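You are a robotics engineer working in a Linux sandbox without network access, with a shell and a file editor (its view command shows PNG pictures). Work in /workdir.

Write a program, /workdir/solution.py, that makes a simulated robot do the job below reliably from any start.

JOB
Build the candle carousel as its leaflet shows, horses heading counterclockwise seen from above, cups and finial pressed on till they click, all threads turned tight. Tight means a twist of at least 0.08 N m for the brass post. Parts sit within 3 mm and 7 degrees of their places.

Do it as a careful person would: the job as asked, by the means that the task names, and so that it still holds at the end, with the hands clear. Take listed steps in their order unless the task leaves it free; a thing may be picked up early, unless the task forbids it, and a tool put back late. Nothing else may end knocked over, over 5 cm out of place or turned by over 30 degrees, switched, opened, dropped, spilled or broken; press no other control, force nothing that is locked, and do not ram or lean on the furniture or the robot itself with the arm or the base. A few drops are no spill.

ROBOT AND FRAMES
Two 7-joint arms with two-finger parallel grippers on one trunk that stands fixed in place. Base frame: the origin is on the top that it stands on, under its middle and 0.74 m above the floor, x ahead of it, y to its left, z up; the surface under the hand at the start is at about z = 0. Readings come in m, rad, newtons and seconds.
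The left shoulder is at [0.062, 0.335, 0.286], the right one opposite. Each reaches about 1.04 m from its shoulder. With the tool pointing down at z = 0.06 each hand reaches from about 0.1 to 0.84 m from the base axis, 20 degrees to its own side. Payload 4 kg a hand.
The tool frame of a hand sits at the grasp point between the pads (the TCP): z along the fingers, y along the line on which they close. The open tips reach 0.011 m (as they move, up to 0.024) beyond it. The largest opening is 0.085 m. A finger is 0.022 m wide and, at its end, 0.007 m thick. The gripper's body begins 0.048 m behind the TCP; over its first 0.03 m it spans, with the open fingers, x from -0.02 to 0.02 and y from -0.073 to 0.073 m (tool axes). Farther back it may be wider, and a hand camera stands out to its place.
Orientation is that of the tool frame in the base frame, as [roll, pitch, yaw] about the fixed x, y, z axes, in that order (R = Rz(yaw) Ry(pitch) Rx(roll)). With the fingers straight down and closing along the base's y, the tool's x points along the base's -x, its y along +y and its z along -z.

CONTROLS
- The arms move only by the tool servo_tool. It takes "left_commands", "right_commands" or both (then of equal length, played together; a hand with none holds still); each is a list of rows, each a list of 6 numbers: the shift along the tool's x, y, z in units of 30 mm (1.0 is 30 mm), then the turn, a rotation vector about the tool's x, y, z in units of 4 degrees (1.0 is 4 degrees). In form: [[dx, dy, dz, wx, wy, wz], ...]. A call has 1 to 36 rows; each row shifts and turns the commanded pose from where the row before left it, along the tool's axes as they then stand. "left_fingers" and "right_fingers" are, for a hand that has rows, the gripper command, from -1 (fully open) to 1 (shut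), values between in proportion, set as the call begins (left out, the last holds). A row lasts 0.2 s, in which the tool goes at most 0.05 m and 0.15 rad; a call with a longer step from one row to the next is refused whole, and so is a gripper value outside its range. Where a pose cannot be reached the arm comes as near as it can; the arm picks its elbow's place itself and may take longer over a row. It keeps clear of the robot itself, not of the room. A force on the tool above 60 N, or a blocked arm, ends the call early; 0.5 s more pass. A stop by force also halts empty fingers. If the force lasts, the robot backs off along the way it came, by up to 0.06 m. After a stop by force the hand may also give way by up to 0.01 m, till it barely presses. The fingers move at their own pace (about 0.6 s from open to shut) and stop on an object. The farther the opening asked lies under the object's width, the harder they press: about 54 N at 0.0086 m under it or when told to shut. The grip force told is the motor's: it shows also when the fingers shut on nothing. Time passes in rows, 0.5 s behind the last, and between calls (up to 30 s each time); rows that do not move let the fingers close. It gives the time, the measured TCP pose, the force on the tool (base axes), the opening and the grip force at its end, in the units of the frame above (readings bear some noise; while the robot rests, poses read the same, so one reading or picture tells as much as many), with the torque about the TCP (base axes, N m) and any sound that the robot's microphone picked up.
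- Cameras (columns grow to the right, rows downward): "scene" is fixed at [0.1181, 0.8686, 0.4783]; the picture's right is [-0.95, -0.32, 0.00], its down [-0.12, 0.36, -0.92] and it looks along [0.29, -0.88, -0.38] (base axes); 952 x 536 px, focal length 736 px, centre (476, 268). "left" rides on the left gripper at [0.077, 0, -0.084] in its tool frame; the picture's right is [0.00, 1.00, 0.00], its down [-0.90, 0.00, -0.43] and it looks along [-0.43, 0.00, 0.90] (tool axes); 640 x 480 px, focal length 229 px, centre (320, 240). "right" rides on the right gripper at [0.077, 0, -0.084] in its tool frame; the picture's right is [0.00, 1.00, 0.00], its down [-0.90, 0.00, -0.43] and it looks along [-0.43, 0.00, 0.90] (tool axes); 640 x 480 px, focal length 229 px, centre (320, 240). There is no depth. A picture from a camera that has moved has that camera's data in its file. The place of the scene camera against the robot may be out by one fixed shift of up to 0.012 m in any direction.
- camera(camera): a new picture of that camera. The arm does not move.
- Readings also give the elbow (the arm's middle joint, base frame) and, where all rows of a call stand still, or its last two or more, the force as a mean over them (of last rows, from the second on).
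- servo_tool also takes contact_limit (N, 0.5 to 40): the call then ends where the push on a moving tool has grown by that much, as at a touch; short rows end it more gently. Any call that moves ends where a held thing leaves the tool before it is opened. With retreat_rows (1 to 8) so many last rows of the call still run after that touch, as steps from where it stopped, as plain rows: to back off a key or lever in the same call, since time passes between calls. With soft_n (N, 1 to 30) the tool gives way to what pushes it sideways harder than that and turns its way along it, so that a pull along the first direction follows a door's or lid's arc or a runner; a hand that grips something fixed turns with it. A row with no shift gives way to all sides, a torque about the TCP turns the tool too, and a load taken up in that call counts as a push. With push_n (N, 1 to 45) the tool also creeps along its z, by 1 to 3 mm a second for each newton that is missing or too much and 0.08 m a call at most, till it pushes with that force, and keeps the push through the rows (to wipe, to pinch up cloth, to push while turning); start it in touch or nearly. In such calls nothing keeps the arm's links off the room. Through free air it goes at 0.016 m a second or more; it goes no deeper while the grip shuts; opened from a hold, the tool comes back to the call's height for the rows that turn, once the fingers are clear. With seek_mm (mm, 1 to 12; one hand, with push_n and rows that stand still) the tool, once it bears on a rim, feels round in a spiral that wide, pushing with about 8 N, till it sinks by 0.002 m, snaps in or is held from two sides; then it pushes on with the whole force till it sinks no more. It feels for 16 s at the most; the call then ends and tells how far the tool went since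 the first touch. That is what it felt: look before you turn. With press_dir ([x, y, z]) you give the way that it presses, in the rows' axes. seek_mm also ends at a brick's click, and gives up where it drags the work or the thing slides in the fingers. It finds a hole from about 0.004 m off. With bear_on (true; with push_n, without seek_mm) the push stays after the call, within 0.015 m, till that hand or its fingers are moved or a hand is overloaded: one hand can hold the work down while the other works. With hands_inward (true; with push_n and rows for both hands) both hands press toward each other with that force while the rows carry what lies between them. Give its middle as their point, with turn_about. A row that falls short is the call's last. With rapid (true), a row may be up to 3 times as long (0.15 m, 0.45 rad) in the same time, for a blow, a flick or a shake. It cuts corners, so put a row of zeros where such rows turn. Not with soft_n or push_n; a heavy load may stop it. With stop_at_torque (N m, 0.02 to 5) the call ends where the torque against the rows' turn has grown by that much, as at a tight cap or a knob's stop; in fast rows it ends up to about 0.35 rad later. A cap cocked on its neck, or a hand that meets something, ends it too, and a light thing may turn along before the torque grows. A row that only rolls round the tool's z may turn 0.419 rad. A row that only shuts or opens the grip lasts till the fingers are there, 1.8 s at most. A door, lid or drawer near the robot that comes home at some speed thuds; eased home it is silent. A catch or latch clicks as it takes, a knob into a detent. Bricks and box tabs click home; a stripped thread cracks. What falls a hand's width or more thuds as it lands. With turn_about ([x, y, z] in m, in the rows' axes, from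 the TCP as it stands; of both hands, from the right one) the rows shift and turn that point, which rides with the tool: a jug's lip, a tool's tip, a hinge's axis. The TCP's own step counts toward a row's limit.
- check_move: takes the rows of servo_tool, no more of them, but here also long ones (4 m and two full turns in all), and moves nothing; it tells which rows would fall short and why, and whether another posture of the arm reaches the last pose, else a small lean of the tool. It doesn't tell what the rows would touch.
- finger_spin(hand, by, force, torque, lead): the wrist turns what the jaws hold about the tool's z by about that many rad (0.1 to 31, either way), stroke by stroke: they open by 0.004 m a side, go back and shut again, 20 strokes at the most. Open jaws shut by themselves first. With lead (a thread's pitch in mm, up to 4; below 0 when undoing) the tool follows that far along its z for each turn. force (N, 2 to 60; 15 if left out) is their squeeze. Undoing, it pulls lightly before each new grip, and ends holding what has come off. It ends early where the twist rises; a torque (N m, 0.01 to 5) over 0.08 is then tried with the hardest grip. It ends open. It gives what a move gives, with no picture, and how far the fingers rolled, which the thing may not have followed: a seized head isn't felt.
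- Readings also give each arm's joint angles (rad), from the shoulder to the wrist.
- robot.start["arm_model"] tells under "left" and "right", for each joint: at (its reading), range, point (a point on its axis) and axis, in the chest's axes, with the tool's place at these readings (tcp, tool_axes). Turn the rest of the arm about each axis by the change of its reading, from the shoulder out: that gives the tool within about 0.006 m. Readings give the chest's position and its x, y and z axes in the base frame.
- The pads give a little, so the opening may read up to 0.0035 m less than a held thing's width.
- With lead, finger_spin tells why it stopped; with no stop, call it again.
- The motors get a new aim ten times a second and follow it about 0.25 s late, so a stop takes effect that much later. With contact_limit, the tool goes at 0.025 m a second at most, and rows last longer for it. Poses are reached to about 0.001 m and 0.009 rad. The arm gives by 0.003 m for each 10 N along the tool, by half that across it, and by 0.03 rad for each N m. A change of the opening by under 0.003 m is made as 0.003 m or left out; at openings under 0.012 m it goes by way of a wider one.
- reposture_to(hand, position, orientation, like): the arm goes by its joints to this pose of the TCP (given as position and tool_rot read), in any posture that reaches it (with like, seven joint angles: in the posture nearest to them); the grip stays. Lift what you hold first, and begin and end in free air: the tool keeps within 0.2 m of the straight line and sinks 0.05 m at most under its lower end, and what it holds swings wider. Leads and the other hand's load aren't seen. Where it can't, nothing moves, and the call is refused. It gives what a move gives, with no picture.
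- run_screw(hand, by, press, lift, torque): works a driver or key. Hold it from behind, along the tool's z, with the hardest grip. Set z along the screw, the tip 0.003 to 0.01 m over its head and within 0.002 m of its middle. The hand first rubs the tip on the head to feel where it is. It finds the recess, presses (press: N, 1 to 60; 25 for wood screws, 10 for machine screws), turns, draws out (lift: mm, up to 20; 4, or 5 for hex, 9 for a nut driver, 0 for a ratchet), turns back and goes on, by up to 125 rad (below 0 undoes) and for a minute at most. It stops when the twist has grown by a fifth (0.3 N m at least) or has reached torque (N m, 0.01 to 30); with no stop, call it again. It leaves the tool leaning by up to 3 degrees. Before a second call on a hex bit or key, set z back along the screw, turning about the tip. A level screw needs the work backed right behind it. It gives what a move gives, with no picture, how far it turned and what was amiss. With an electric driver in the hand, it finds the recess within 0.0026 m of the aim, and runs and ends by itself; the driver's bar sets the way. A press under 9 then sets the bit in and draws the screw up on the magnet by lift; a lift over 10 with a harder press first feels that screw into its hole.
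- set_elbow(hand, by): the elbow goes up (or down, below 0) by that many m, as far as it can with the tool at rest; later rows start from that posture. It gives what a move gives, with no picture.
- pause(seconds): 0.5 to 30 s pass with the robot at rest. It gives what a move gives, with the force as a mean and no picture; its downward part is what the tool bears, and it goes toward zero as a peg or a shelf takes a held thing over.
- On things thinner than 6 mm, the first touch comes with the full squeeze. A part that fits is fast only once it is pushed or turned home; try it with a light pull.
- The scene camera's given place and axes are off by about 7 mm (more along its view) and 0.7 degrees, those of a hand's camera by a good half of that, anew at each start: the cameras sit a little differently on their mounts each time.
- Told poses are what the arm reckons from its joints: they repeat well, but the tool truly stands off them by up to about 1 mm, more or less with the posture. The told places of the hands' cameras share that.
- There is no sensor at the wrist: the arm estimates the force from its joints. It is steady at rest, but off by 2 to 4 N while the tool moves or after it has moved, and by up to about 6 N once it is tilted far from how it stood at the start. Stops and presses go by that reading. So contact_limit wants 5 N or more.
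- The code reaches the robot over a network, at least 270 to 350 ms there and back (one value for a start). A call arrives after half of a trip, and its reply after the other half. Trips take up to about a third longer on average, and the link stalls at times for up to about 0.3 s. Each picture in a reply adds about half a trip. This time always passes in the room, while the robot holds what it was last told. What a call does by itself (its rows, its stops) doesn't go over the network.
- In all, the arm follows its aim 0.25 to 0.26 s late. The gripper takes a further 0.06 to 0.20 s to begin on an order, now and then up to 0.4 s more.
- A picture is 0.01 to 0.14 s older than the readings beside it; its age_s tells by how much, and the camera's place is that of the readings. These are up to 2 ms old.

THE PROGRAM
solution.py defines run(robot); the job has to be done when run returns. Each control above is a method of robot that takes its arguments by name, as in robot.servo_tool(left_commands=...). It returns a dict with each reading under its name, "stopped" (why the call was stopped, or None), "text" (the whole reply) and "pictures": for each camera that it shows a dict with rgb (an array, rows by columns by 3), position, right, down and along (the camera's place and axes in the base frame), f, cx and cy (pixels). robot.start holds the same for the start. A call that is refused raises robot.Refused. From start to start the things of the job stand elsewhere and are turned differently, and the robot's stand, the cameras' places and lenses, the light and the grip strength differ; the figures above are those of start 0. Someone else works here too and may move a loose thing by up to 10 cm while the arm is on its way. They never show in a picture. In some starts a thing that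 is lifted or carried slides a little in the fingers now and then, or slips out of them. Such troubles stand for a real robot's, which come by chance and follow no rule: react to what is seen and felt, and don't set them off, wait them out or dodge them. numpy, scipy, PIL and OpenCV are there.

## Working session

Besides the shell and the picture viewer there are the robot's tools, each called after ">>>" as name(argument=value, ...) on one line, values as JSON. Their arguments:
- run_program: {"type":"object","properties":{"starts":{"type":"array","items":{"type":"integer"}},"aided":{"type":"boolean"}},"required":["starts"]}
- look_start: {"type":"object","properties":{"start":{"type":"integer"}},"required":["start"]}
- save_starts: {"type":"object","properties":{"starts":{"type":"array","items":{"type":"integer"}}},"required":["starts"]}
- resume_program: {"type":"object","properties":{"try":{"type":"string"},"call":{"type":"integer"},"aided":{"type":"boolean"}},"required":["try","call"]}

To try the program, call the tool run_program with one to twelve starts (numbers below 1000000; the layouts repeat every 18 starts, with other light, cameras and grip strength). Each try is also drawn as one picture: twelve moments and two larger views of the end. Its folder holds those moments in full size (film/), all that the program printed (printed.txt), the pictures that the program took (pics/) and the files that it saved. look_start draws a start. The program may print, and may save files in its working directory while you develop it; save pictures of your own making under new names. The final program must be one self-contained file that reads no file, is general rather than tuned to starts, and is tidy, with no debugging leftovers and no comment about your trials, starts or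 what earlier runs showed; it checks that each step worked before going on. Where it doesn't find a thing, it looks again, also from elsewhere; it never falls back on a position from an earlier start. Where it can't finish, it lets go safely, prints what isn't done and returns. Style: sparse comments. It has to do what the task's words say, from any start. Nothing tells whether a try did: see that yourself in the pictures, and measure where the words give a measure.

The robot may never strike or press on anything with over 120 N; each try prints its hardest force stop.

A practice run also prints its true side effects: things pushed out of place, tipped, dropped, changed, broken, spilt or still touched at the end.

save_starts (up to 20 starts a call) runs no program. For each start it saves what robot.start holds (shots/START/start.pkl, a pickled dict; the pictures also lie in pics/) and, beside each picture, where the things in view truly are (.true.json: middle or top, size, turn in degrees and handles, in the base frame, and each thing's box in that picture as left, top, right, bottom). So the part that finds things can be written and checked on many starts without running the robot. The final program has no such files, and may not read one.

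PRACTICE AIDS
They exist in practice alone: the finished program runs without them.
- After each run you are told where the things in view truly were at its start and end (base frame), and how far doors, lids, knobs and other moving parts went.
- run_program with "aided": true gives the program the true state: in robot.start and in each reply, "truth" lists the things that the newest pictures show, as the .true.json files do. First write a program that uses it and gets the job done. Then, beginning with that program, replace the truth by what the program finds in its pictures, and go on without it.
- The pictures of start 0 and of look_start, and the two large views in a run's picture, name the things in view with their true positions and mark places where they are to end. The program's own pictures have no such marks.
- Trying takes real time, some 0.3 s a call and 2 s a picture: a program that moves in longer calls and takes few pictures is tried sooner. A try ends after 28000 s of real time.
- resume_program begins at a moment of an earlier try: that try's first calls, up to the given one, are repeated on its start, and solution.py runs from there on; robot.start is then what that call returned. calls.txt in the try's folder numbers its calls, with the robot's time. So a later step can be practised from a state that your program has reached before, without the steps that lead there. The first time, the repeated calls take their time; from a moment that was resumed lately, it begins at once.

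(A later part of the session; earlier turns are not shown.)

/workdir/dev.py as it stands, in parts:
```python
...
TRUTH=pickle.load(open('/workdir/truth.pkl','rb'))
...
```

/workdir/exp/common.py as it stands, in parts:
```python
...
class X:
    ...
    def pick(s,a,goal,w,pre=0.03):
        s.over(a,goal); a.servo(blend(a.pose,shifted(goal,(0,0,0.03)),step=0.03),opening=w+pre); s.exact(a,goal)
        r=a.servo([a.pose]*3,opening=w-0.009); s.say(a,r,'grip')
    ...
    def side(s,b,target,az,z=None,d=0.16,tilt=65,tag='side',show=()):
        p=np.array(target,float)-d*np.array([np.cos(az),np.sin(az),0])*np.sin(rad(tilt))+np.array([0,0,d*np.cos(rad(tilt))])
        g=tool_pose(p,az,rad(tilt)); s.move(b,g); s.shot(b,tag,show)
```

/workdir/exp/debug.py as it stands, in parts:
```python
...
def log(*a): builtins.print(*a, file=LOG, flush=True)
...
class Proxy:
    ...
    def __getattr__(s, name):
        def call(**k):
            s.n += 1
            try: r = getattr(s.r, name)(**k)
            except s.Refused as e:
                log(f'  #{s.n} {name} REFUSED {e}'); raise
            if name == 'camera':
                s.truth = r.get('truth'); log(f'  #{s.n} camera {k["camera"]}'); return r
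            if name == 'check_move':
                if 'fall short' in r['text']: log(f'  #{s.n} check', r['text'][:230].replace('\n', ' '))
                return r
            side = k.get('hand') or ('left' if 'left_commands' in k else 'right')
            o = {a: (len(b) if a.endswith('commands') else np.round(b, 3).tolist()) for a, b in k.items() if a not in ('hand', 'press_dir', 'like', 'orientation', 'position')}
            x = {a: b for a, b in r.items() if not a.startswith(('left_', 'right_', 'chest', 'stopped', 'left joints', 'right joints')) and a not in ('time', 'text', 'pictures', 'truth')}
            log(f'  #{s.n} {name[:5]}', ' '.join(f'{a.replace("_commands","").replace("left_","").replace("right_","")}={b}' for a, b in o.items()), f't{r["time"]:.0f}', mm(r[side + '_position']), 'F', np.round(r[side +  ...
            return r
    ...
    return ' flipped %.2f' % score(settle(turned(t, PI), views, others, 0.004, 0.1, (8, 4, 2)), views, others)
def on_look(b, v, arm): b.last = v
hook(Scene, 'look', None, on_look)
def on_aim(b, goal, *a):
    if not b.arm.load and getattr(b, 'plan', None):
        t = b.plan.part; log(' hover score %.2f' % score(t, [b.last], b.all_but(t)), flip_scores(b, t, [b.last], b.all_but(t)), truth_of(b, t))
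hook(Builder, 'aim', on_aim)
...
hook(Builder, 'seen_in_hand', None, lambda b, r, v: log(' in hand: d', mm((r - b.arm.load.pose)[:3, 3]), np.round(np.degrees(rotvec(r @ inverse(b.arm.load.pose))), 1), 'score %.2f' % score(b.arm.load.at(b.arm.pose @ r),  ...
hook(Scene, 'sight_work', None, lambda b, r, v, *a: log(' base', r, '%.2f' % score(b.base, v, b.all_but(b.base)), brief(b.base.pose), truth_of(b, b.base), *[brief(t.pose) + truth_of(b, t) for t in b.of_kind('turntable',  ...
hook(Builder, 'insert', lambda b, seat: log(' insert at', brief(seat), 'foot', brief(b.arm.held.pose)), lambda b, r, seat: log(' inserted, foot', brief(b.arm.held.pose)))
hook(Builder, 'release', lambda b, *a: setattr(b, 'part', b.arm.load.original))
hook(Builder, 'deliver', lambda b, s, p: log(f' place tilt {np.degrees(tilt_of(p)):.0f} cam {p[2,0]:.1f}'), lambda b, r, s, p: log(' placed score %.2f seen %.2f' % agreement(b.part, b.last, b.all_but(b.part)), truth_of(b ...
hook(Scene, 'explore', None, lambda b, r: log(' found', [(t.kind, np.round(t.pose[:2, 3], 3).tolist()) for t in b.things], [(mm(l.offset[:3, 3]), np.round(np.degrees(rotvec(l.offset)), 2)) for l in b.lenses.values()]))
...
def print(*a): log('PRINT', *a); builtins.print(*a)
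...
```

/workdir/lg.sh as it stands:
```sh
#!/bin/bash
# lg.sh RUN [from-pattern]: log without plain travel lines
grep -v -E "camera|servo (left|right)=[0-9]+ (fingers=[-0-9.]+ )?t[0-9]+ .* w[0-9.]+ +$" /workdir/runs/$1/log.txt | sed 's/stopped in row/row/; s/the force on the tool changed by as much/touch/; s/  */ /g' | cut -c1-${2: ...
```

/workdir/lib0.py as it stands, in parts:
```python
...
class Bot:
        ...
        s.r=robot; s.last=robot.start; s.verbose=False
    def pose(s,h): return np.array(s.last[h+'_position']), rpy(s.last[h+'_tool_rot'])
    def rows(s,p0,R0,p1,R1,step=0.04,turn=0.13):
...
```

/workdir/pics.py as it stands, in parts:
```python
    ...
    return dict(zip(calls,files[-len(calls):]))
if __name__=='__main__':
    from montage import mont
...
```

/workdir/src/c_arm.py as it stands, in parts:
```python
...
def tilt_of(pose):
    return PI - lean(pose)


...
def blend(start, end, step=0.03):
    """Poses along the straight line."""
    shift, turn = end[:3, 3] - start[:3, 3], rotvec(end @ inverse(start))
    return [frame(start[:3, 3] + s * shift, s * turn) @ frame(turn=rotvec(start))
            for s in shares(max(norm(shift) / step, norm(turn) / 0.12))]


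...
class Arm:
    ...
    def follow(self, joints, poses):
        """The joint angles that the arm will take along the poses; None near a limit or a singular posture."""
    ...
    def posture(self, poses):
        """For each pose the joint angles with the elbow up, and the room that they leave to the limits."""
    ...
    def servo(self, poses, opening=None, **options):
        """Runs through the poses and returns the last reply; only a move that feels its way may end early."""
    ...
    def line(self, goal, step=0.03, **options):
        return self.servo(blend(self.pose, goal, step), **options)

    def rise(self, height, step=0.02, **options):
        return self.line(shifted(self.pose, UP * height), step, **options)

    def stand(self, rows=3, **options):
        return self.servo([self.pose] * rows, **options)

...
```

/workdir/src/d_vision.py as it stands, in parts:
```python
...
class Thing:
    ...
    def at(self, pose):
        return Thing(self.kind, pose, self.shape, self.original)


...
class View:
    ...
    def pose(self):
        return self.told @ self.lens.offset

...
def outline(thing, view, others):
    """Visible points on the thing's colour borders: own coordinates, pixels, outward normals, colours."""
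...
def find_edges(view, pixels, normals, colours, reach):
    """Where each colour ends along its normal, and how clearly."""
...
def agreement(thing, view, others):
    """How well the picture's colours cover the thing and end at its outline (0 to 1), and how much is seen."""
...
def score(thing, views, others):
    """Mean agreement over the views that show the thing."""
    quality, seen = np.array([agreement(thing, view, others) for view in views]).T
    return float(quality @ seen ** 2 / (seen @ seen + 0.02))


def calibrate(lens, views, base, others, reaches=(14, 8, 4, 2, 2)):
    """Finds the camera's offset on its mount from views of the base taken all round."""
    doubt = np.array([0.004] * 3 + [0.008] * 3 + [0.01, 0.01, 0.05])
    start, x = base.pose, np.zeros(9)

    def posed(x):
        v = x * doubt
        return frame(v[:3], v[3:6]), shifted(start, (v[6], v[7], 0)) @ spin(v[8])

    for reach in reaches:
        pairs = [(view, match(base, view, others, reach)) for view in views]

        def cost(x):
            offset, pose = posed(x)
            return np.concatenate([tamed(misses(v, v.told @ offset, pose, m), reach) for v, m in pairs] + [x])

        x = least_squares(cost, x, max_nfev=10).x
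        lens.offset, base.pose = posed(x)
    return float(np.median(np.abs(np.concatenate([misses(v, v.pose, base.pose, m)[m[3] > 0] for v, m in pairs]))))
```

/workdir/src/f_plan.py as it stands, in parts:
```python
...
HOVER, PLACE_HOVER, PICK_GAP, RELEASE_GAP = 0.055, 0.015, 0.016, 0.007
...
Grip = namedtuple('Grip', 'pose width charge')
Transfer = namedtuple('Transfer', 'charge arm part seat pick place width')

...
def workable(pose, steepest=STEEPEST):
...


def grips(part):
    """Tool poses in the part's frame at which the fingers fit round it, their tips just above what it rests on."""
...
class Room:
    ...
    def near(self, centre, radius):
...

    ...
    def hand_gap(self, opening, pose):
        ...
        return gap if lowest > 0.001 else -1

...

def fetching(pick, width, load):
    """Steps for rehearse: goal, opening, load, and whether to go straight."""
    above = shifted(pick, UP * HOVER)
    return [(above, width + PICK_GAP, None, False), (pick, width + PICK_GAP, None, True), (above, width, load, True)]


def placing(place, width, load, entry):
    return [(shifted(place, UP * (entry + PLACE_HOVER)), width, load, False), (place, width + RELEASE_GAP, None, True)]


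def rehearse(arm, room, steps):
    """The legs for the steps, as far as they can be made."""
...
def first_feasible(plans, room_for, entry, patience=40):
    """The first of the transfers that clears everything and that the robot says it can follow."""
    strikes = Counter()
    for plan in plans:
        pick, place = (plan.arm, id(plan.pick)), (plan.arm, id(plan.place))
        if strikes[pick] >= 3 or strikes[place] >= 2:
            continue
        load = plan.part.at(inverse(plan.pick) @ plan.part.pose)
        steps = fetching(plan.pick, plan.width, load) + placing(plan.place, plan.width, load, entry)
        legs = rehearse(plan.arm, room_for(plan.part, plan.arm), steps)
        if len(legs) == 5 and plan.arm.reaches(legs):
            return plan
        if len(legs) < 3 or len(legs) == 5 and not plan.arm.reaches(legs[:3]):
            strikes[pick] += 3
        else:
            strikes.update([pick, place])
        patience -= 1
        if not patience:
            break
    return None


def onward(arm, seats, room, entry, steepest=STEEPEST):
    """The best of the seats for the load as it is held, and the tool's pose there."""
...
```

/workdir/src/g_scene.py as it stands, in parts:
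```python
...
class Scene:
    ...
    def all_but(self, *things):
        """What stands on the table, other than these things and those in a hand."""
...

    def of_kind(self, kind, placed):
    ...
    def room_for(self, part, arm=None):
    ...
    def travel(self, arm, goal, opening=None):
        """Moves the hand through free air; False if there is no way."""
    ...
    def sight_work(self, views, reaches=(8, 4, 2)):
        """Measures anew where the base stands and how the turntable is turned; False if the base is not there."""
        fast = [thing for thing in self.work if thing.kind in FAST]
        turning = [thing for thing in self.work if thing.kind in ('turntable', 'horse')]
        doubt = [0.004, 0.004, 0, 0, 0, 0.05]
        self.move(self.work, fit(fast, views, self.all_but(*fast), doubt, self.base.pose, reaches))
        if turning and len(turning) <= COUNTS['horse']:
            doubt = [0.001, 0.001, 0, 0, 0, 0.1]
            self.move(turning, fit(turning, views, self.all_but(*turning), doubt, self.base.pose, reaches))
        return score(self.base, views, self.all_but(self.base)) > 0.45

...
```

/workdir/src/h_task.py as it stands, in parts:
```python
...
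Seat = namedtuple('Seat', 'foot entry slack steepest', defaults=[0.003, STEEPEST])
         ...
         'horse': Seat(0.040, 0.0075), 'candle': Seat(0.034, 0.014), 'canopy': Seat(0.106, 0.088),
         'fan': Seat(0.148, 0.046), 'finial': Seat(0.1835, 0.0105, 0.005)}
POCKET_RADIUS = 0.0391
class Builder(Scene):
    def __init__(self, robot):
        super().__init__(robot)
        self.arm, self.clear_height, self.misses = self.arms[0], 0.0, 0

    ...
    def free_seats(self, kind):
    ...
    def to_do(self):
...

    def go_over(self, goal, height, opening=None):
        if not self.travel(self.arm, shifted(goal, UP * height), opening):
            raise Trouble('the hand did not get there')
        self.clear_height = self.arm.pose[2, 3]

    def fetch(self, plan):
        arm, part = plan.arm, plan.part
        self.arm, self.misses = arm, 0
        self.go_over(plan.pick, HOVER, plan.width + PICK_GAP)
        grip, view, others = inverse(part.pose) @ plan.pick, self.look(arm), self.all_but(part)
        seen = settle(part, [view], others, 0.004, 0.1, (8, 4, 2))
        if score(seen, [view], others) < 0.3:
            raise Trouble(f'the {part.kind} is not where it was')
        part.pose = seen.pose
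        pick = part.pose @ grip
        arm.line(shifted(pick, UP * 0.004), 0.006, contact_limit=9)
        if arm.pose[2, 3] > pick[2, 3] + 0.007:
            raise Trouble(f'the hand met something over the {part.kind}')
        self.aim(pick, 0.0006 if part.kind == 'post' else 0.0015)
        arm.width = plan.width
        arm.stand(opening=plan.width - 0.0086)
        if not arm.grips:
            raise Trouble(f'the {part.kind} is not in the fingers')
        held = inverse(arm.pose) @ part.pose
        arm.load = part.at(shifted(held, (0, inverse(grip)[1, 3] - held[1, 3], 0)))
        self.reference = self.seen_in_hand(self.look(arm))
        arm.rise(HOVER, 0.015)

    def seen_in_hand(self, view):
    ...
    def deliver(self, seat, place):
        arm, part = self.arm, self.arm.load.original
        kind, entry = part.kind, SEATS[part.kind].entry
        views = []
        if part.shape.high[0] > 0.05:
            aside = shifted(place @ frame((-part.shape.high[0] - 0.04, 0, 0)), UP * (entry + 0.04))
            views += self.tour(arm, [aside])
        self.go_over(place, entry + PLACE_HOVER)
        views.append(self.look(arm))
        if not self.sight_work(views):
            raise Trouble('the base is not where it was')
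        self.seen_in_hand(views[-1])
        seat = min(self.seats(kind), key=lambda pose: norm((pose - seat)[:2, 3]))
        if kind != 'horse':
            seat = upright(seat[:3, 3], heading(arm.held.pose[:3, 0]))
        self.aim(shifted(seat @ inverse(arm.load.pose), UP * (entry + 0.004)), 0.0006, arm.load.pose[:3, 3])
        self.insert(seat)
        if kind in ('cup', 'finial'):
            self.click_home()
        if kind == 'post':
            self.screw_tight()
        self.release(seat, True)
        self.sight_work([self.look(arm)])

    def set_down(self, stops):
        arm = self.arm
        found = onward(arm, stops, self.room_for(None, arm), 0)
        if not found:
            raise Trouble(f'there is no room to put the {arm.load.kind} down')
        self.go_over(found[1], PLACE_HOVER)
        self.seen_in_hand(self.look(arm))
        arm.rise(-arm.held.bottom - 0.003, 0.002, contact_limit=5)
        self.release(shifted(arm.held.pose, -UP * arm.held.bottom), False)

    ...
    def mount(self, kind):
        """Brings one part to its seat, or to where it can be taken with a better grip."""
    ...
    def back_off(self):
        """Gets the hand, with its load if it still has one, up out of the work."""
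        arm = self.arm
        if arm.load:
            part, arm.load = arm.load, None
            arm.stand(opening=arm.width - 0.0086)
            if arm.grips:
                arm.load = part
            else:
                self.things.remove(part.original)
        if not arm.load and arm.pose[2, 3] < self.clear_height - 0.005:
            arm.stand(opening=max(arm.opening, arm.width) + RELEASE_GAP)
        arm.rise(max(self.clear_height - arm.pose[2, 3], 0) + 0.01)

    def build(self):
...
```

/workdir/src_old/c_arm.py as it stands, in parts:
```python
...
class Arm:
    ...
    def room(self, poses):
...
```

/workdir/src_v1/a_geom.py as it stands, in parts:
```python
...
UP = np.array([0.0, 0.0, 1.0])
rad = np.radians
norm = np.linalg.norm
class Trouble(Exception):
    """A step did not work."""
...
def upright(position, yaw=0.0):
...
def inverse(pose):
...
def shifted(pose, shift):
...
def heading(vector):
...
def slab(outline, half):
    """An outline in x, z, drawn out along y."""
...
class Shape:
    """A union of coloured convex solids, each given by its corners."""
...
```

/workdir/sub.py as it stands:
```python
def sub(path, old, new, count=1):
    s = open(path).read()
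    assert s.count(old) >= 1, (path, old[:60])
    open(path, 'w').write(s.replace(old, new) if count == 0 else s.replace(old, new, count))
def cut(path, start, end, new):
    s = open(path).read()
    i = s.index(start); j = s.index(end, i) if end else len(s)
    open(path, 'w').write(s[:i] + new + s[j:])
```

```bash
cd /workdir; ./lg.sh 018_start2 220 | head -70
```

```text
== fan state389 real 778
 plan left charge 1.03 part [ 432.1 -154.9 0. ] yaw 9.8 lean 0.0 tilts 0/0 cam 0.0 w 0.0312
 #393 servo left=9 contact_limit=9 t1039 [ 431.5 -155. 41.2] F [-1. 2. 2.] w47.5 
 hover score 0.78 TRUTH [ 433. -155. 13.] z [0.0, 0.026] yaw -80.0 tilt 0 (mine [ 431.7 -154.7 13. ])
 in hand: d [ 0.1 -0.4 0.4] [-0. -0. -0.] score 0.79 TRUTH [ 433. -154. 13.] z [0.0, 0.027] yaw -80.0 tilt 0 (mine [ 431.7 -154.7 13. ])
 fetched [ 431.7 -154.7 0. ] yaw 9.7 lean 0.0 TRUTH [ 433. -154. 13.] z [0.0, 0.027] yaw -80.0 tilt 0 (mine [ 431.7 -154.7 13. ])
 place tilt 0 cam -0.0
 base True 0.54 [332.1 77.6 -0. ] yaw -1.4 lean 0.0 TRUTH [333. 78. 16.] z [0.0, 0.032] yaw -91.0 tilt 0 (mine [332.1 77.6 16. ])
 in hand: d [-0. 0. -0.3] [-0. 0.1 -0. ] score 0.77 TRUTH [334. 77. 223.] z [0.21, 0.236] yaw -107.0 tilt 0 (mine [332.8 76.6 222.9])
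 insert at [332.1 77.6 148. ] yaw -17.0 lean 0.0 foot [331.8 77.8 197.9] yaw -17.0 lean 0.3
 #404 servo left=14 contact_limit=6 t1058 [332.1 77.3 185.7] F [-2. 0. 2.] w32.1 row 14 (left hand): the force on the tool changed by as muc 
 inserted, foot [332. 77.3 148.2] yaw -17.0 lean 0.2
 base False 0.44 [332.4 77.7 -0. ] yaw -1.4 lean 0.0 TRUTH [333. 78. 16.] z [0.0, 0.032] yaw -91.0 tilt 0 (mine [332.4 77.7 16. ])
 placed score 0.77 seen 0.87 TRUTH [333. 78. 161.] z [0.148, 0.174] yaw -107.0 tilt 0 (mine [332.4 77.7 161. ])
== finial state408 real 825
 plan left charge 2.51 part [495.7 121.2 11.4] yaw 104.2 lean 88.0 tilts 48/40 cam -0.7 w 0.0245
 #412 servo left=9 contact_limit=9 t1077 [487.9 158.9 30.2] F [-1. 0. 1.] w41.6 
 hover score 0.89 TRUTH [492. 141. 12.] z [-0.001, 0.025] yaw -76.0 tilt 88 (mine [490.9 141.4 12.1])
 in hand: d [-1.8 -0.1 0.8] [-0. -1.3 0. ] score 0.87 TRUTH [491. 141. 12.] z [-0.001, 0.025] yaw -73.0 tilt 88 (mine [490.6 141.3 12.1])
 fetched [495.2 121.7 11.4] yaw 102.3 lean 88.0 TRUTH [491. 141. 12.] z [-0.001, 0.025] yaw -73.0 tilt 88 (mine [490.9 141.4 12.1])
 place tilt 40 cam 0.6
 base False 0.25 [332.2 78.3 -0. ] yaw -1.3 lean 0.0 TRUTH [333. 78. 16.] z [0.0, 0.032] yaw -91.0 tilt 0 (mine [332.2 78.3 16. ])
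PRINT Trouble: the base is not where it was
 base True 0.52 [332.4 77.7 -0. ] yaw -1.4 lean 0.0 TRUTH [333. 78. 16.] z [0.0, 0.032] yaw -91.0 tilt 0 (mine [332.4 77.7 16. ])
 review [('base', [0.332, 0.078], 0), ('block', [0.294, -0.165], 0), ('finial', [0.495, 0.122], 88)] missing {}
== finial state431 real 880
 place tilt 40 cam 0.6
 base False 0.26 [332.6 78.3 -0. ] yaw -1.3 lean 0.0 TRUTH [333. 78. 16.] z [0.0, 0.032] yaw -91.0 tilt 0 (mine [332.6 78.3 16. ])
PRINT Trouble: the base is not where it was
 base True 0.52 [332.5 77.7 -0. ] yaw -1.3 lean 0.0 TRUTH [333. 78. 16.] z [0.0, 0.032] yaw -91.0 tilt 0 (mine [332.5 77.7 16. ])
 review [('base', [0.332, 0.078], 0), ('block', [0.295, -0.165], 0), ('finial', [0.495, 0.122], 88)] missing {}
== finial state445 real 915
 place tilt 40 cam 0.6
 base False 0.25 [332.3 77.9 -0. ] yaw -1.4 lean 0.0 TRUTH [333. 78. 16.] z [0.0, 0.032] yaw -91.0 tilt 0 (mine [332.3 77.9 16. ])
PRINT Trouble: the base is not where it was
 base True 0.52 [332.5 77.7 -0. ] yaw -1.3 lean 0.0 TRUTH [333. 78. 16.] z [0.0, 0.032] yaw -91.0 tilt 0 (mine [332.5 77.7 16. ])
 review [('base', [0.333, 0.078], 0), ('block', [0.295, -0.165], 0), ('finial', [0.495, 0.122], 88)] missing {}
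== finial state459 real 949
 in hand: d [-1.8 0.2 -0.3] [ 0. -1.7 0. ] score 0.90 TRUTH [ 399. -120. 35.] z [0.014, 0.055] yaw -180.0 tilt 1 (mine [ 398. -119.1 35.1])
 #463 servo left=9 contact_limit=5 t1199 [ 383.9 -120. 38.6] F [-0. -2. 4.] w24.0 row 9 (left hand): touch 
 set down [ 398. -119.6 0.1] yaw 0.1 lean 0.3
 #468 repos t1214 [310.3 580.1 356.2] F [0. 1. 0.] w31.6 
== finial state468 real 965
 plan left charge 0.00 part [ 398. -119.6 0.1] yaw 0.1 lean 0.3 tilts 0/0 cam 0.0 w 0.0245
 #472 servo left=9 contact_limit=9 t1225 [ 397.3 -120.4 47.1] F [-1. 2. 2.] w40.5 
 hover score 0.91 TRUTH [ 399. -120. 20.] z [0.0, 0.041] yaw -180.0 tilt 0 (mine [ 397.3 -119.8 20.2])
 in hand: d [ 0.8 0.3 -2.8] [-0. -2.7 -0. ] score 0.91 TRUTH [ 399. -120. 20.] z [0.0, 0.041] yaw -180.0 tilt 0 (mine [ 397.4 -119.9 20.2])
 fetched [ 397.2 -119.8 0.1] yaw 0.1 lean 0.3 TRUTH [ 399. -120. 20.] z [0.0, 0.041] yaw -180.0 tilt 0 (mine [ 397.3 -119.8 20.2])
 place tilt 0 cam 0.0
 base False 0.39 [332.3 77.7 -0. ] yaw -1.0 lean 0.0 TRUTH [333. 78. 16.] z [0.0, 0.032] yaw -91.0 tilt 0 (mine [332.3 77.7 16. ])
PRINT Trouble: the base is not where it was
 base True 0.51 [332.5 77.8 -0. ] yaw -1.3 lean 0.0 TRUTH [333. 78. 16.] z [0.0, 0.032] yaw -91.0 tilt 0 (mine [332.5 77.8 16. ])
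 review [('base', [0.333, 0.078], 0), ('block', [0.295, -0.164], 0), ('finial', [0.397, -0.12], 0)] missing {}
== finial state490 real 1019
 place tilt 0 cam 0.0
 base False 0.38 [332.5 77.6 -0. ] yaw -0.9 lean 0.0 TRUTH [333. 78. 16.] z [0.0, 0.032] yaw -91.0 tilt 0 (mine [332.5 77.6 16. ])
PRINT Trouble: the base is not where it was
 base True 0.52 [332.6 77.6 -0. ] yaw -1.4 lean 0.0 TRUTH [333. 78. 16.] z [0.0, 0.032] yaw -91.0 tilt 0 (mine [332.6 77.6 16. ])
 review [('base', [0.333, 0.078], 0), ('block', [0.295, -0.165], 0), ('finial', [0.397, -0.12], 0)] missing {}
== finial state503 real 1052
 place tilt 0 cam 0.0
 base False 0.39 [332.6 77.6 -0. ] yaw -0.9 lean 0.0 TRUTH [333. 78. 16.] z [0.0, 0.032] yaw -91.0 tilt 0 (mine [332.6 77.6 16. ])
PRINT Trouble: the base is not where it was
 in hand: d [-0.1 -0.5 -1. ] [ 0. -0.7 0. ] score 0.92 TRUTH [ 400. -140. 35.] z [0.014, 0.055] yaw 30.0 tilt 0 (mine [ 400. -139.9 34.4])
 #512 servo left=9 contact_limit=5 t1309 [ 400. -140.6 42.8] F [-1. 2. 5.] w24.0 
 set down [ 400.2 -140.3 0. ] yaw -149.9 lean 0.1
 #516 repos t1323 [310.1 580.2 356.1] F [0. 0. 1.] w31.6 
PRINT ['finial']
end real 1079
```

View /workdir/runs/018_start2/film.png

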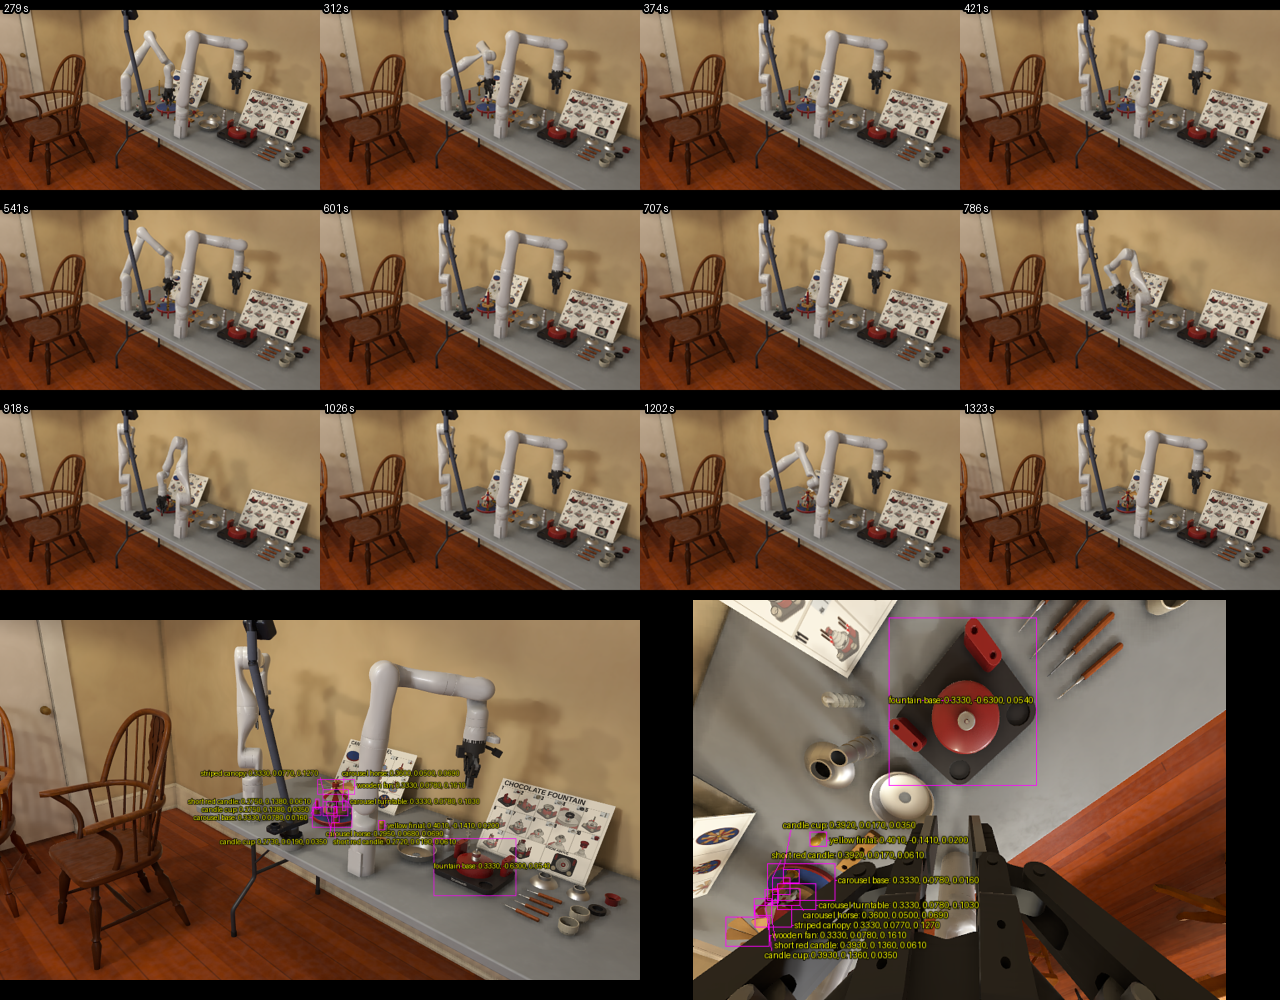

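```bash
cd /workdir
python3 - <<'E'
from sub import *
p='src/d_vision.py'
sub(p, "def calibrate(lens, views", '''def snugness(things, views, others):
    """The share of the things' outlines that lies on edges in the pictures."""
    hits = [np.zeros(10)]
    for thing, view in itertools.product(things, views):
        points, pixels, normals, colours = outline(thing, view, others + [t for t in things if t is not thing])
        if len(points):
            offset, weight = find_edges(view, pixels, normals, colours, 3)
            hits.append(weight * (np.abs(offset) < 1.5))
    return float(np.concatenate(hits).mean())


def calibrate(lens, views''')
p='src/g_scene.py'
sub(p, "return score(self.base, views, self.all_but(self.base)) > 0.45", "return snugness(self.work, views, self.all_but(*self.work)) > 0.2")
p='exp/debug.py'
sub(p, "log(' base', r, '%.2f' % score(b.base, v, b.all_but(b.base)),", "log(' base', r, '%.2f snug %.2f' % (score(b.base, v, b.all_but(b.base)), snugness(b.work, v, b.all_but(*b.work))),")
sub(p, "def on_look(b, v, arm): b.last = v", """LOOKS = []
def on_look(b, v, arm):
    b.last = v
    LOOKS.append(dict(n=b.robot.n, side=arm.side, offset=v.lens.offset, mount=v.lens.mount, opening=arm.opening, tool=arm.pose, truth=b.robot.truth, things=[(t.kind, t.pose, t.placed) for t in b.things],
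                      load=arm.load and (b.things.index(arm.load.original), arm.load.pose), caller=traceback.extract_stack()[-3].name))
    pickle.dump(LOOKS, open('looks.pkl', 'wb'))""")
sub(p, "log(' hover score %.2f' % score(t, [b.last], b.all_but(t)),", "log(' hover score %.2f snug %.2f' % (score(t, [b.last], b.all_but(t)), snugness([t], [b.last], b.all_but(t))),")
sub(p, "log(' placed score %.2f seen %.2f' % agreement(b.part, b.last, b.all_but(b.part)),", "log(' placed score %.2f seen %.2f' % agreement(b.part, b.last, b.all_but(b.part)), 'snug %.2f' % snugness([b.part], [b.last], b.all_but(b.part)),")
E
./build.sh exp/debug.py
```

```text
(no output)
```

>>> resume_program(try="017_start2", call=389, aided=true)

```text
start 2: the program ran to its end; ended at 1119 s after 41 calls; force stops 0; side effects: none; picture: runs/019_start2/film.png
truly, at the start (base frame, m): carousel base middle [0.333, 0.07, 0.016], turned -90.0 degrees; carousel turntable middle [0.309, 0.297, 0.067], turned 74.0 degrees; carousel horse middle [0.185, 0.218, 0.029], turned -170.0 degrees; carousel horse middle [0.116, 0.247, 0.029], turned 75.0 degrees; carousel horse middle [0.306, 0.46, 0.029], turned -118.0 degrees; striped canopy middle [0.483, 0.25, 0.021], turned -90.0 degrees; wooden fan middle [0.433, -0.155, 0.013], turned -80.0 degrees; short red candle middle [0.19, 0.003, 0.027], turned -160.0 degrees; short red candle middle [0.204, -0.285, 0.027], turned -155.0 degrees; short red candle middle [0.194, -0.065, 0.027], turned 177.0 degrees; brass post middle [0.53, 0.394, 0.086], turned 17.0 degrees; yellow finial middle [0.492, 0.141, 0.012], turned -76.0 degrees; candle cup middle [0.102, 0.052, 0.013], turned -37.0 degrees; candle cup middle [0.218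, -0.13, 0.013], turned -11.0 degrees; candle cup middle [0.069, -0.184, 0.013], turned 152.0 degrees; candle cup middle [0.135, -0.147, 0.013], turned -106.0 degrees
truly, at the end (base frame, m): carousel base middle [0.333, 0.078, 0.016], turned -91.0 degrees; carousel turntable middle [0.333, 0.078, 0.103], turned 44.0 degrees; carousel horse middle [0.295, 0.068, 0.069], turned -76.0 degrees; carousel horse middle [0.36, 0.05, 0.069], turned 44.0 degrees; striped canopy middle [0.333, 0.077, 0.127], turned 119.0 degrees; wooden fan middle [0.333, 0.078, 0.161], turned -106.0 degrees; short red candle middle [0.393, 0.136, 0.061], turned -161.0 degrees; short red candle middle [0.392, 0.017, 0.061], turned -162.0 degrees; short red candle middle [0.275, 0.138, 0.061], turned 128.0 degrees; short red candle middle [0.272, 0.019, 0.061], turned 28.0 degrees; yellow finial middle [0.333, 0.078, 0.205], turned -166.0 degrees; candle cup middle [0.275, 0.138, 0.035], turned -118.0 degrees; candle cup middle [0.392, 0.017, 0.035], turned 110.0 degrees; candle cup middle [0.393, 0.136, 0.035], turned 136.0 degrees; candle cup middle [0.273, 0.019, 0.035], turned -92.0 degrees; fountain base middle [0.333, -0.63, 0.054], turned -90.0 degrees
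[]
```

```bash
cd /workdir; ./lg.sh 019_start2 220 | head -50
```

```text
== fan state389 real 2
 plan left charge 1.03 part [ 432.1 -154.9 0. ] yaw 9.8 lean 0.0 tilts 0/0 cam 0.0 w 0.0312
 #393 servo left=9 contact_limit=9 t1039 [ 431. -154.9 41. ] F [-1. 1. 3.] w47.5 
 hover score 0.78 snug 0.94 TRUTH [ 433. -155. 13.] z [0.0, 0.026] yaw -80.0 tilt 0 (mine [ 431.7 -154.7 13. ])
 in hand: d [ 0.1 -0.2 0.2] [ 0. -0. 0.] score 0.80 TRUTH [ 433. -155. 13.] z [0.0, 0.026] yaw -80.0 tilt 0 (mine [ 431.7 -154.8 13. ])
 fetched [ 431.7 -154.7 0. ] yaw 9.7 lean 0.0 TRUTH [ 433. -155. 13.] z [0.0, 0.026] yaw -80.0 tilt 0 (mine [ 431.7 -154.7 13. ])
 place tilt 0 cam -0.0
 base True 0.54 snug 0.81 [332.4 77.6 -0. ] yaw -1.3 lean 0.0 TRUTH [333. 78. 16.] z [0.0, 0.032] yaw -91.0 tilt 0 (mine [332.4 77.6 16. ])
 in hand: d [ 0.2 -0.2 -0.2] [0. 0.1 0. ] score 0.79 TRUTH [333. 77. 222.] z [0.208, 0.236] yaw -106.0 tilt 0 (mine [332.5 76.5 221.7])
 insert at [332.4 77.6 148. ] yaw -16.7 lean 0.0 foot [331.5 77.8 197.6] yaw -16.7 lean 0.2
 #407 servo left=14 contact_limit=6 t1063 [332.7 77.5 186. ] F [0. 0. 2.] w32.1 row 14 (left hand): the force on the tool changed by as muc 
 inserted, foot [331.6 77.8 148.1] yaw -16.7 lean 0.2
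 base True 0.44 snug 0.80 [332.5 77.9 -0. ] yaw -1.4 lean 0.0 TRUTH [333. 78. 16.] z [0.0, 0.032] yaw -91.0 tilt 0 (mine [332.5 77.9 16. ])
 placed score 0.77 seen 0.87 snug 0.83 TRUTH [333. 78. 161.] z [0.148, 0.174] yaw -106.0 tilt 0 (mine [332.5 77.9 161. ])
== finial state411 real 42
 plan left charge 2.51 part [495.7 121.2 11.4] yaw 104.2 lean 88.0 tilts 48/40 cam -0.7 w 0.0245
 #415 servo left=9 contact_limit=9 t1082 [488.4 158.4 29.5] F [-2. 1. 1.] w41.6 
 hover score 0.89 snug 0.84 TRUTH [492. 141. 12.] z [-0.001, 0.025] yaw -76.0 tilt 88 (mine [491.1 141.2 12.1])
 in hand: d [-1.6 -0.3 -2.7] [-0. -6.4 0. ] score 0.83 TRUTH [492. 141. 12.] z [-0.001, 0.025] yaw -72.0 tilt 88 (mine [490.9 141.2 12.1])
 fetched [495.4 121.5 11.4] yaw 102.3 lean 88.0 TRUTH [492. 141. 12.] z [-0.001, 0.025] yaw -72.0 tilt 88 (mine [491.1 141.2 12.1])
 place tilt 40 cam 0.6
 base True 0.27 snug 0.89 [332.4 78.1 -0. ] yaw -1.2 lean 0.0 TRUTH [333. 78. 16.] z [0.0, 0.032] yaw -91.0 tilt 0 (mine [332.4 78.1 16. ])
 in hand: d [ 0.8 0. -1. ] [ 0. 0.3 -0. ] score 0.81 TRUTH [333. 77. 228.] z [0.208, 0.249] yaw -166.0 tilt 1 (mine [332.1 77.8 228.4])
 insert at [332.4 78.1 183.5] yaw 13.5 lean 0.0 foot [332.4 78. 197.9] yaw 13.4 lean 0.1
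 #425 servo left=10 contact_limit=6 t1104 [319.1 74.8 224.8] F [-0. -1. 4.] w24.0 row 10 (left hand): the force on the tool changed by as muc 
 inserted, foot [332.4 78.1 186.5] yaw 13.4 lean 0.1
 #426 servo left=5 push_n=25 t1106 [319.1 74.2 222.4] F [-1. 0. 22.] w24.0 {'heard': 'snap'}
 base True 0.18 snug 0.85 [332.6 78.3 -0. ] yaw -1.1 lean 0.0 TRUTH [333. 78. 16.] z [0.0, 0.032] yaw -91.0 tilt 0 (mine [332.6 78.3 16. ])
 placed score 0.63 seen 1.00 snug 0.62 TRUTH [333. 78. 205.] z [0.184, 0.225] yaw -166.0 tilt 0 (mine [332.6 78.3 203.7])
PRINT []
end real 96
```

```bash
cd /workdir
python3 - <<'E'
from sub import *
sub('src/h_task.py', "'finial': Seat(0.1835, 0.0105, 0.005)", "'finial': Seat(0.1845, 0.0095, 0.005)")
sub('src/g_scene.py', "self.all_but(*self.work)) > 0.2", "self.all_but(*self.work)) > 0.45")
E
cat > t12.py <<'E'
from dev import *
class Fake:
    Refused=KeyError
    def __init__(s,st): s.start=st
    def check_move(s,**k):
        rows=list(k.values())[0]; assert len(rows)<=36
        return {'text':'ok'}
def tl(p): return '%d'%round(np.degrees(tilt_of(p))*np.sign(p[2,0]+1e-6))
def put(a,pose,joints):
    a.readings[a.side+'_position']=pose[:3,3]; a.readings[a.side+'_tool_rot']=Rotation.from_matrix(pose[:3,:3]).as_euler('xyz'); a.readings[a.side+'_joint angles']=joints
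class Dry(Builder):
    def park(s,a): put(a,a.home,a.posture(a.home)[0][0]); a.readings[a.side+'_width']=0.04
    def fetch(s,p):
        a=s.arm=p.arm; load=p.part.at(inverse(p.pick)@p.part.pose)
        legs=rehearse(a,s.room_for(p.part,a),fetching(p.pick,p.width,load)); poses=sum(legs,[])
        put(a,poses[-1],a.follow(a.joints,poses)[-1]); a.load,a.width=load,p.width
        s.out.append(f'{p.part.kind[:3]} {a.side[0]}{tl(p.pick)}'+'W'*(p.width>.04))
    def deliver(s,seat,place):
        t=s.arm.load.original; t.pose=place@s.arm.load.pose; t.placed=True; s.arm.load=None; s.out[-1]+='>'+tl(place)
    def set_down(s,stops):
        f=onward(s.arm,stops,s.room_for(None,s.arm),0)
        if not f: s.arm.load=None; raise Trouble('no set down')
        t=s.arm.load.original; t.pose=f[1]@s.arm.load.pose; s.arm.load=None; s.out[-1]+=f' STAGE{np.round(t.pose[:2,3],2)}{tl(f[1])}'
def dry(s):
    b=Dry(Fake(pickle.load(open(f'shots/{s}/start.pkl','rb')))); b.out=[]
    for a in b.arms: b.park(a)
    for k,p,w in pickle.load(open(f'/workdir/found/found{s}.pkl','rb')):
        if k=='leaflet': b.fixed.append(Thing(k,p,Shape([('paper',slab([(-3,0),(200,0),(153,270)],w*1000))])))
        else: b.things.append(Thing(k,p))
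    C=np.load(f'/workdir/found/clutter{s}.npy')
    if s==15: b.things.append(Thing('horse',upright((.068,.146,0),rad([t['yaw'] for t in TRUTH[15] if t['centre'][:2]==[.068,.146]][0])))); C=C[norm(C[:,:2]-(.068,.146),axis=1)>.06]
    b.clutter=C
    return b
def play(b):
    for n in range(30):
        if not b.to_do(): break
        kind=b.to_do()[0]; t0=time.time()
        try: b.mount(kind)
        except Trouble as e:
            part=b.of_kind(kind,False)[0]; b.out.append(f'**{e} {np.round(part.pose[:2,3],2)}'); part.pose=b.free_seats(kind)[0]; part.placed=True
        if time.time()-t0>8: b.out[-1]+='(%.0fs)'%(time.time()-t0)
        b.park(b.arm)
if __name__=='__main__':
  for s in map(int,sys.argv[1:]):
    b=dry(s); t0=time.time(); play(b)
    print(s,'t%.0f'%(time.time()-t0),'|'.join(b.out),flush=True)
E
mkdir -p found; cp /tmp/found*.pkl /tmp/clutter*.npy found/ 2>&1 | head -3; ls found | wc -l
export OMP_NUM_THREADS=1 OPENBLAS_NUM_THREADS=1
(timeout 560 python3 t12.py 0 1 2 3 4 5 6 7 8 > /tmp/a.txt 2>&1 &  timeout 560 python3 t12.py 9 10 11 12 13 14 15 16 17 > /tmp/b.txt 2>&1; wait); cat /tmp/a.txt /tmp/b.txt
```

```text
36
0 t37 cup l0>0|cup l0>0|cup l0>0|cup l10>10|pos l0>0|tur l0>0|hor r30>30|hor r-30>-30|hor l-40>-40|can l0>0|can r0>0|can l0>0|can l0>0|can l0>0|fan r0>0|fin r-38>50
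1 t34 cup r0>0|cup l0>0|cup r0>0|cup l0>0|pos l0>0|tur r20>20|hor l-30>-30|hor r40>40|hor l-40>-40|can l0>0|can r0>0|can l0>0|can r0>0|can l0>0|fan l0>0|fin r18 STAGE[0.14 0.05]18|fin r-38>50
2 t39 cup l0>0|cup l0>0|cup l0>0|cup r0>0|pos l0>0|tur r10>10|hor r30>30|hor r30>30|hor l-30>-30|can l0>0|can r0>0|can l0>0|can r0>0|can l0>0|fan l0>0|fin l-48>40
3 t39 cup l0>0|cup l0>0|cup l0>0|cup r0>0|pos l0>0|tur r10>10|hor l30>30|hor r40>40|hor l30>30|can l0>0|can l0>0|can l0>0|can r-10>-10|can l0>0|fan l0>0|fin l-2 STAGE[ 0.16 -0.06]-2|fin r-38>50
4 t33 cup r0>0|cup l0>0|cup r10>10|cup r30>30|pos l0>0|tur l10>10|hor l-30>-30|hor l-30>-30|hor l-40>-40|can l0>0|can r10>10|can r-20>-20|can l-40>-40|can l0>0|fan l0>0|fin l28>-60
5 t45 cup l0>0|cup l0>0|cup l-10>-10|cup l-10>-10|pos l0>0|tur l0>0|hor l30>30|hor r-30>-30|hor r20 STAGE[0.2  0.04]20(14s)|hor r-30>-30|can l0>0|can r0>0|can r10>10|can l20>20|can l0>0|fan r0>0|fin r-48>40
6 t37 cup l0>0|cup l0>0|cup r0>0|cup r0>0|pos l0>0|tur l10>10|hor r30>30|hor r40>40|hor r-30>-30|can l0>0|can r0>0|can l-10>-10|can r-10>-10|can l0>0|fan l0>0|fin r2 STAGE[0.14 0.05]2|fin r-38>50
7 t39 cup l0>0|cup l0>0|cup l0>0|cup r0>0|pos l0>0|tur r20>20|hor l-30>-30|hor r40>40|hor r-20 STAGE[ 0.18 -0.12]-20|hor r-30>-30|can l0>0|can l0>0|can l0>0|can l-20>-20|can l0>0|fan l0>0|fin r-28>60
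8 t40 cup l0>0|cup r0>0|cup l0>0|cup l0>0|pos l0>0|tur r0>0|hor r30>30|hor l-30>-30|hor r0 STAGE[0.26 0.26]0|hor r30>30|can l0>0|can l0>0|can r0>0|can l0>0|can l0>0|fan l0>0|fin l8 STAGE[ 0.41 -0.14]8|fin l-48>40
9 t59 cup l0>0|cup r0>0|cup l-10>-10|cup r0>0|pos l0>0|tur r20>20|hor r30>30|hor l-40>-40|**there is no way to get a horse to its place [0.09 0.03](22s)|can l0>0|can r0>0|can l10>10|can l30>30|can l0>0|fan r0>0|fin r8 STAGE[0.34 0.17]8|fin r-48>40
10 t42 cup l0>0|cup l0>0|cup l0>0|cup r0>0|pos l0>0|tur r10>10|hor r30>30|hor r40>40|hor l0 STAGE[ 0.18 -0.1 ]0|hor l30>30|can l0>0|can r0>0|can l0>0|can r0>0|can l0>0|fan l0>0|fin r-38>50
11 t42 cup l0>0|cup r0>0|cup l-10>-10|cup l-20>-20|pos l0>0|tur r0>0|hor r30>30|hor l-30>-30|hor r30 STAGE[0.32 0.18]30|hor r30>30|can l0>0|can l0>0|can l0>0|can l0>0|can l0>0|fan l10>10|fin r-38>50
12 t33 cup r0>0|cup r0>0|cup l10>10|cup r-10>-10|pos l0>0|tur l10>10|hor l-30>-30|hor l30>30|hor l-40>-40|can l0>0|can r0>0|can r0>0|can r40>40|can l0>0|fan l0>0|fin l-48>40
13 t33 cup l0>0|cup l0>0|cup l0>0|cup r0>0|pos l0>0|tur r10>10|hor r30>30|hor l30>30|hor l30>30|can r0>0|can l0>0|can l-10>-10|can l10>10|can l0>0|fan l0>0|fin l-38>50
14 t40 cup l0>0|cup l0>0|cup l20>20|cup l-20>-20|pos l0>0|tur r0>0|hor r30>30|hor l-30>-30|hor l-10 STAGE[0.16 0.08]-10|hor r-30>-30|can l0>0|can l0>0|can l0>0|can l0>0|can l0>0|fan r0>0|fin r-48>40
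15 t37 cup l0>0|cup l0>0|cup l0>0|cup l0>0|pos l0>0|tur r0>0|hor r30>30|hor l40>40|hor l-40>-40|can r0>0|can r0>0|can l0>0|can l10>10|can r0>0|fan r0>0|fin r2 STAGE[0.3  0.18]2|fin l-48>40
16 t32 cup l0>0|cup l0>0|cup l0>0|cup l0>0|pos l0>0|tur r0>0|hor l30>30|hor l30>30|hor l-30>-30|can l0>0|can l10>10|can l-20>-20|can l-30>-30|can l0>0|fan r0>0|fin l0>0
17 t35 cup r0>0|cup l0>0|cup r0>0|cup r10>10|pos l0>0|tur r20>20|hor r40>40|hor l-30>-30|hor l-40>-40|can r0>0|can l0>0|can r-10>-10|can r-20>-20|can l0>0|fan l0>0|fin l-48>40
```

```bash
cd /workdir; cat > t13.py <<'E'
from t12 import *
b=dry(9)
h=[t for t in b.things if t.kind=='horse' and t.pose[0,3]<0.1][0]
print(h.pose[:2,3], np.degrees(heading(h.pose[:3,0])))
C=b.clutter; k=norm(C[:,:2]-h.pose[:2,3],axis=1)<0.15; print(k.sum(), C[k].min(0) if k.any() else '', C[k].max(0) if k.any() else '')
b.things=[t for t in b.things if t.kind not in('cup','post','turntable') and (t is h or t.kind!='horse')]
print([(t.kind,np.round(t.pose[:2,3],3).tolist()) for t in b.things if norm(t.middle-h.middle)<.2])
for cl in (C,C[~k]):
    b.clutter=cl; room=b.room_for(h).near(h.middle,.42)
    for g in grips(h):
        pose=h.pose@g.pose
        if workable(pose):
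            gap=room.hand_gap(g.width+PICK_GAP,pose); e=[a.posture(pose)[1][0] for a in b.arms]
            if gap>0.0025: print('w',g.width,'tilt',tl(pose),'yaw %.0f'%np.degrees(heading(pose[:3,0])),'gap %.3f'%gap,np.round(e,2),[len(rehearse(a,b.room_for(h,a),fetching(pose,g.width,h.at(inverse(g.pose))))) for a in b.arms])
    print()
E
python3 t13.py
```

```text
[0.09165525 0.02776146] -67.09008341079293
68 [ 0.068 -0.06   0.004] [0.116 0.004 0.052]
[('candle', [0.127, -0.109]), ('candle', [0.242, 0.113]), ('horse', [0.092, 0.028])]
w 0.012 tilt 30 yaw -67 gap 0.005 [-0.69  0.08] [0, 0]
w 0.012 tilt -30 yaw 113 gap 0.005 [-0.69  0.66] [0, 0]

w 0.012 tilt 30 yaw -67 gap 0.005 [-0.69  0.08] [0, 0]
w 0.012 tilt -30 yaw 113 gap 0.005 [-0.69  0.66] [0, 0]
w 0.0425 tilt 60 yaw -157 gap 0.016 [-0.1   0.17] [3, 3]
```

```bash
cd /workdir
python3 - <<'E'
from sub import *
p='src/f_plan.py'
sub(p, "Transfer = namedtuple('Transfer', 'charge arm part seat pick place width')", "Transfer = namedtuple('Transfer', 'charge arm part seat pick place width hover', defaults=[None])")
cut(p, "def fetching(", "def placing", '''def fetching(plan):
    """Steps for rehearse: goal, opening, load, and whether to go straight."""
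    above, wide = shifted(plan.pick, plan.hover), plan.width + PICK_GAP
    load = plan.part.at(inverse(plan.pick) @ plan.part.pose)
    return [(above, wide, None, False), (plan.pick, wide, None, True), (above, plan.width, load, True)]


''')
cut(p, "        load = plan.part.at(inverse(plan.pick) @ plan.part.pose)\n        steps", "        if len(legs) == 5 and", '''        room = room_for(plan.part, plan.arm)
        for slant in (0, 0.6, -0.6):
            plan = plan._replace(hover=HOVER * (UP + slant * np.cross(plan.pick[:3, 1], UP)))
            steps = fetching(plan)
            legs = rehearse(plan.arm, room, steps + placing(plan.place, plan.width, steps[-1][2], entry))
            if len(legs) >= 3:
                break
''')
p='src/h_task.py'
sub(p, '''    def go_over(self, goal, height, opening=None):
        if not self.travel(self.arm, shifted(goal, UP * height), opening):
            raise Trouble('the hand did not get there')
        self.clear_height = self.arm.pose[2, 3]
''', '''    def go_over(self, goal, shift, opening=None):
        self.refuge = None
        if not self.travel(self.arm, shifted(goal, shift), opening):
            raise Trouble('the hand did not get there')
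        self.refuge = self.arm.pose
''')
sub(p, "self.arm, self.clear_height, self.misses = self.arms[0], 0.0, 0", "self.arm, self.refuge, self.misses = self.arms[0], None, 0")
sub(p, "self.go_over(plan.pick, HOVER, plan.width + PICK_GAP)", "self.go_over(plan.pick, plan.hover, plan.width + PICK_GAP)")
sub(p, "        arm.rise(HOVER, 0.015)\n", "        arm.servo([shifted(arm.pose, UP * 0.005)] + blend(arm.pose, shifted(arm.pose, plan.hover), 0.015))\n")
sub(p, "self.go_over(place, entry + PLACE_HOVER)", "self.go_over(place, UP * (entry + PLACE_HOVER))")
sub(p, "self.go_over(found[1], PLACE_HOVER)", "self.go_over(found[1], UP * PLACE_HOVER)")
sub(p, '''        if not arm.load and arm.pose[2, 3] < self.clear_height - 0.005:
            arm.stand(opening=max(arm.opening, arm.width) + RELEASE_GAP)
        arm.rise(max(self.clear_height - arm.pose[2, 3], 0) + 0.01)
''', '''        if self.refuge is not None and arm.pose[2, 3] < self.refuge[2, 3] - 0.005:
            if not arm.load:
                arm.stand(opening=max(arm.opening, arm.width + RELEASE_GAP))
            arm.rise(0.012, 0.004)
            arm.line(shifted(self.refuge, UP * 0.005), 0.01)
        self.refuge = None
''')
sub(p, "        arm.width = plan.width\n", "")
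sub(p, "self.arm, self.misses = arm, 0", "self.arm, self.misses, arm.width = arm, 0, plan.width")
sub('t12.py', "fetching(p.pick,p.width,load)", "fetching(p)")
sub('t12.py', "+'W'*(p.width>.04))", "+'W'*(p.width>.04)+'S'*int(norm(p.hover[:2])>.01))")
E
export OMP_NUM_THREADS=1 OPENBLAS_NUM_THREADS=1
(timeout 560 python3 t12.py 9 5 > /tmp/a.txt 2>&1 &  timeout 560 python3 t12.py 11 1 > /tmp/b.txt 2>&1; wait); cat /tmp/a.txt /tmp/b.txt
```

```text
9 t63 cup l0>0|cup r0>0|cup l-10>-10|cup r0>0|pos l0>0|tur r20>20|hor r30>30|hor l-40>-40|**there is no way to get a horse to its place [0.09 0.03](24s)|can l0>0|can r0>0|can l10S>10|can l30>30|can l0>0|fan r0>0|fin r8 STAGE[0.34 0.17]8|fin r-48>40
5 t55 cup l0>0|cup l0>0|cup l-10>-10|cup l-10>-10|pos l0>0|tur l0>0|hor l30>30|hor r-30>-30|hor r-10S STAGE[0.2  0.04]-10(24s)|hor r-30>-30|can l0>0|can r0>0|can r10>10|can l20>20|can l0>0|fan r0>0|fin r-48>40
11 t40 cup l0>0|cup r0>0|cup l-10S>-10|cup l-10S>-10|pos l0>0|tur r0>0|hor r30>30|hor l-30>-30|hor r30 STAGE[0.32 0.18]30|hor r30>30|can l0>0|can l0>0|can l0>0|can l0>0|can l0>0|fan l10>10|fin r-38>50
1 t34 cup r0>0|cup l0>0|cup r0>0|cup l0>0|pos l0>0|tur r20>20|hor l-30>-30|hor r40>40|hor l-40>-40|can l0>0|can r0>0|can l0>0|can r0>0|can l0>0|fan l0>0|fin r18 STAGE[0.14 0.05]18|fin r-38>50
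```

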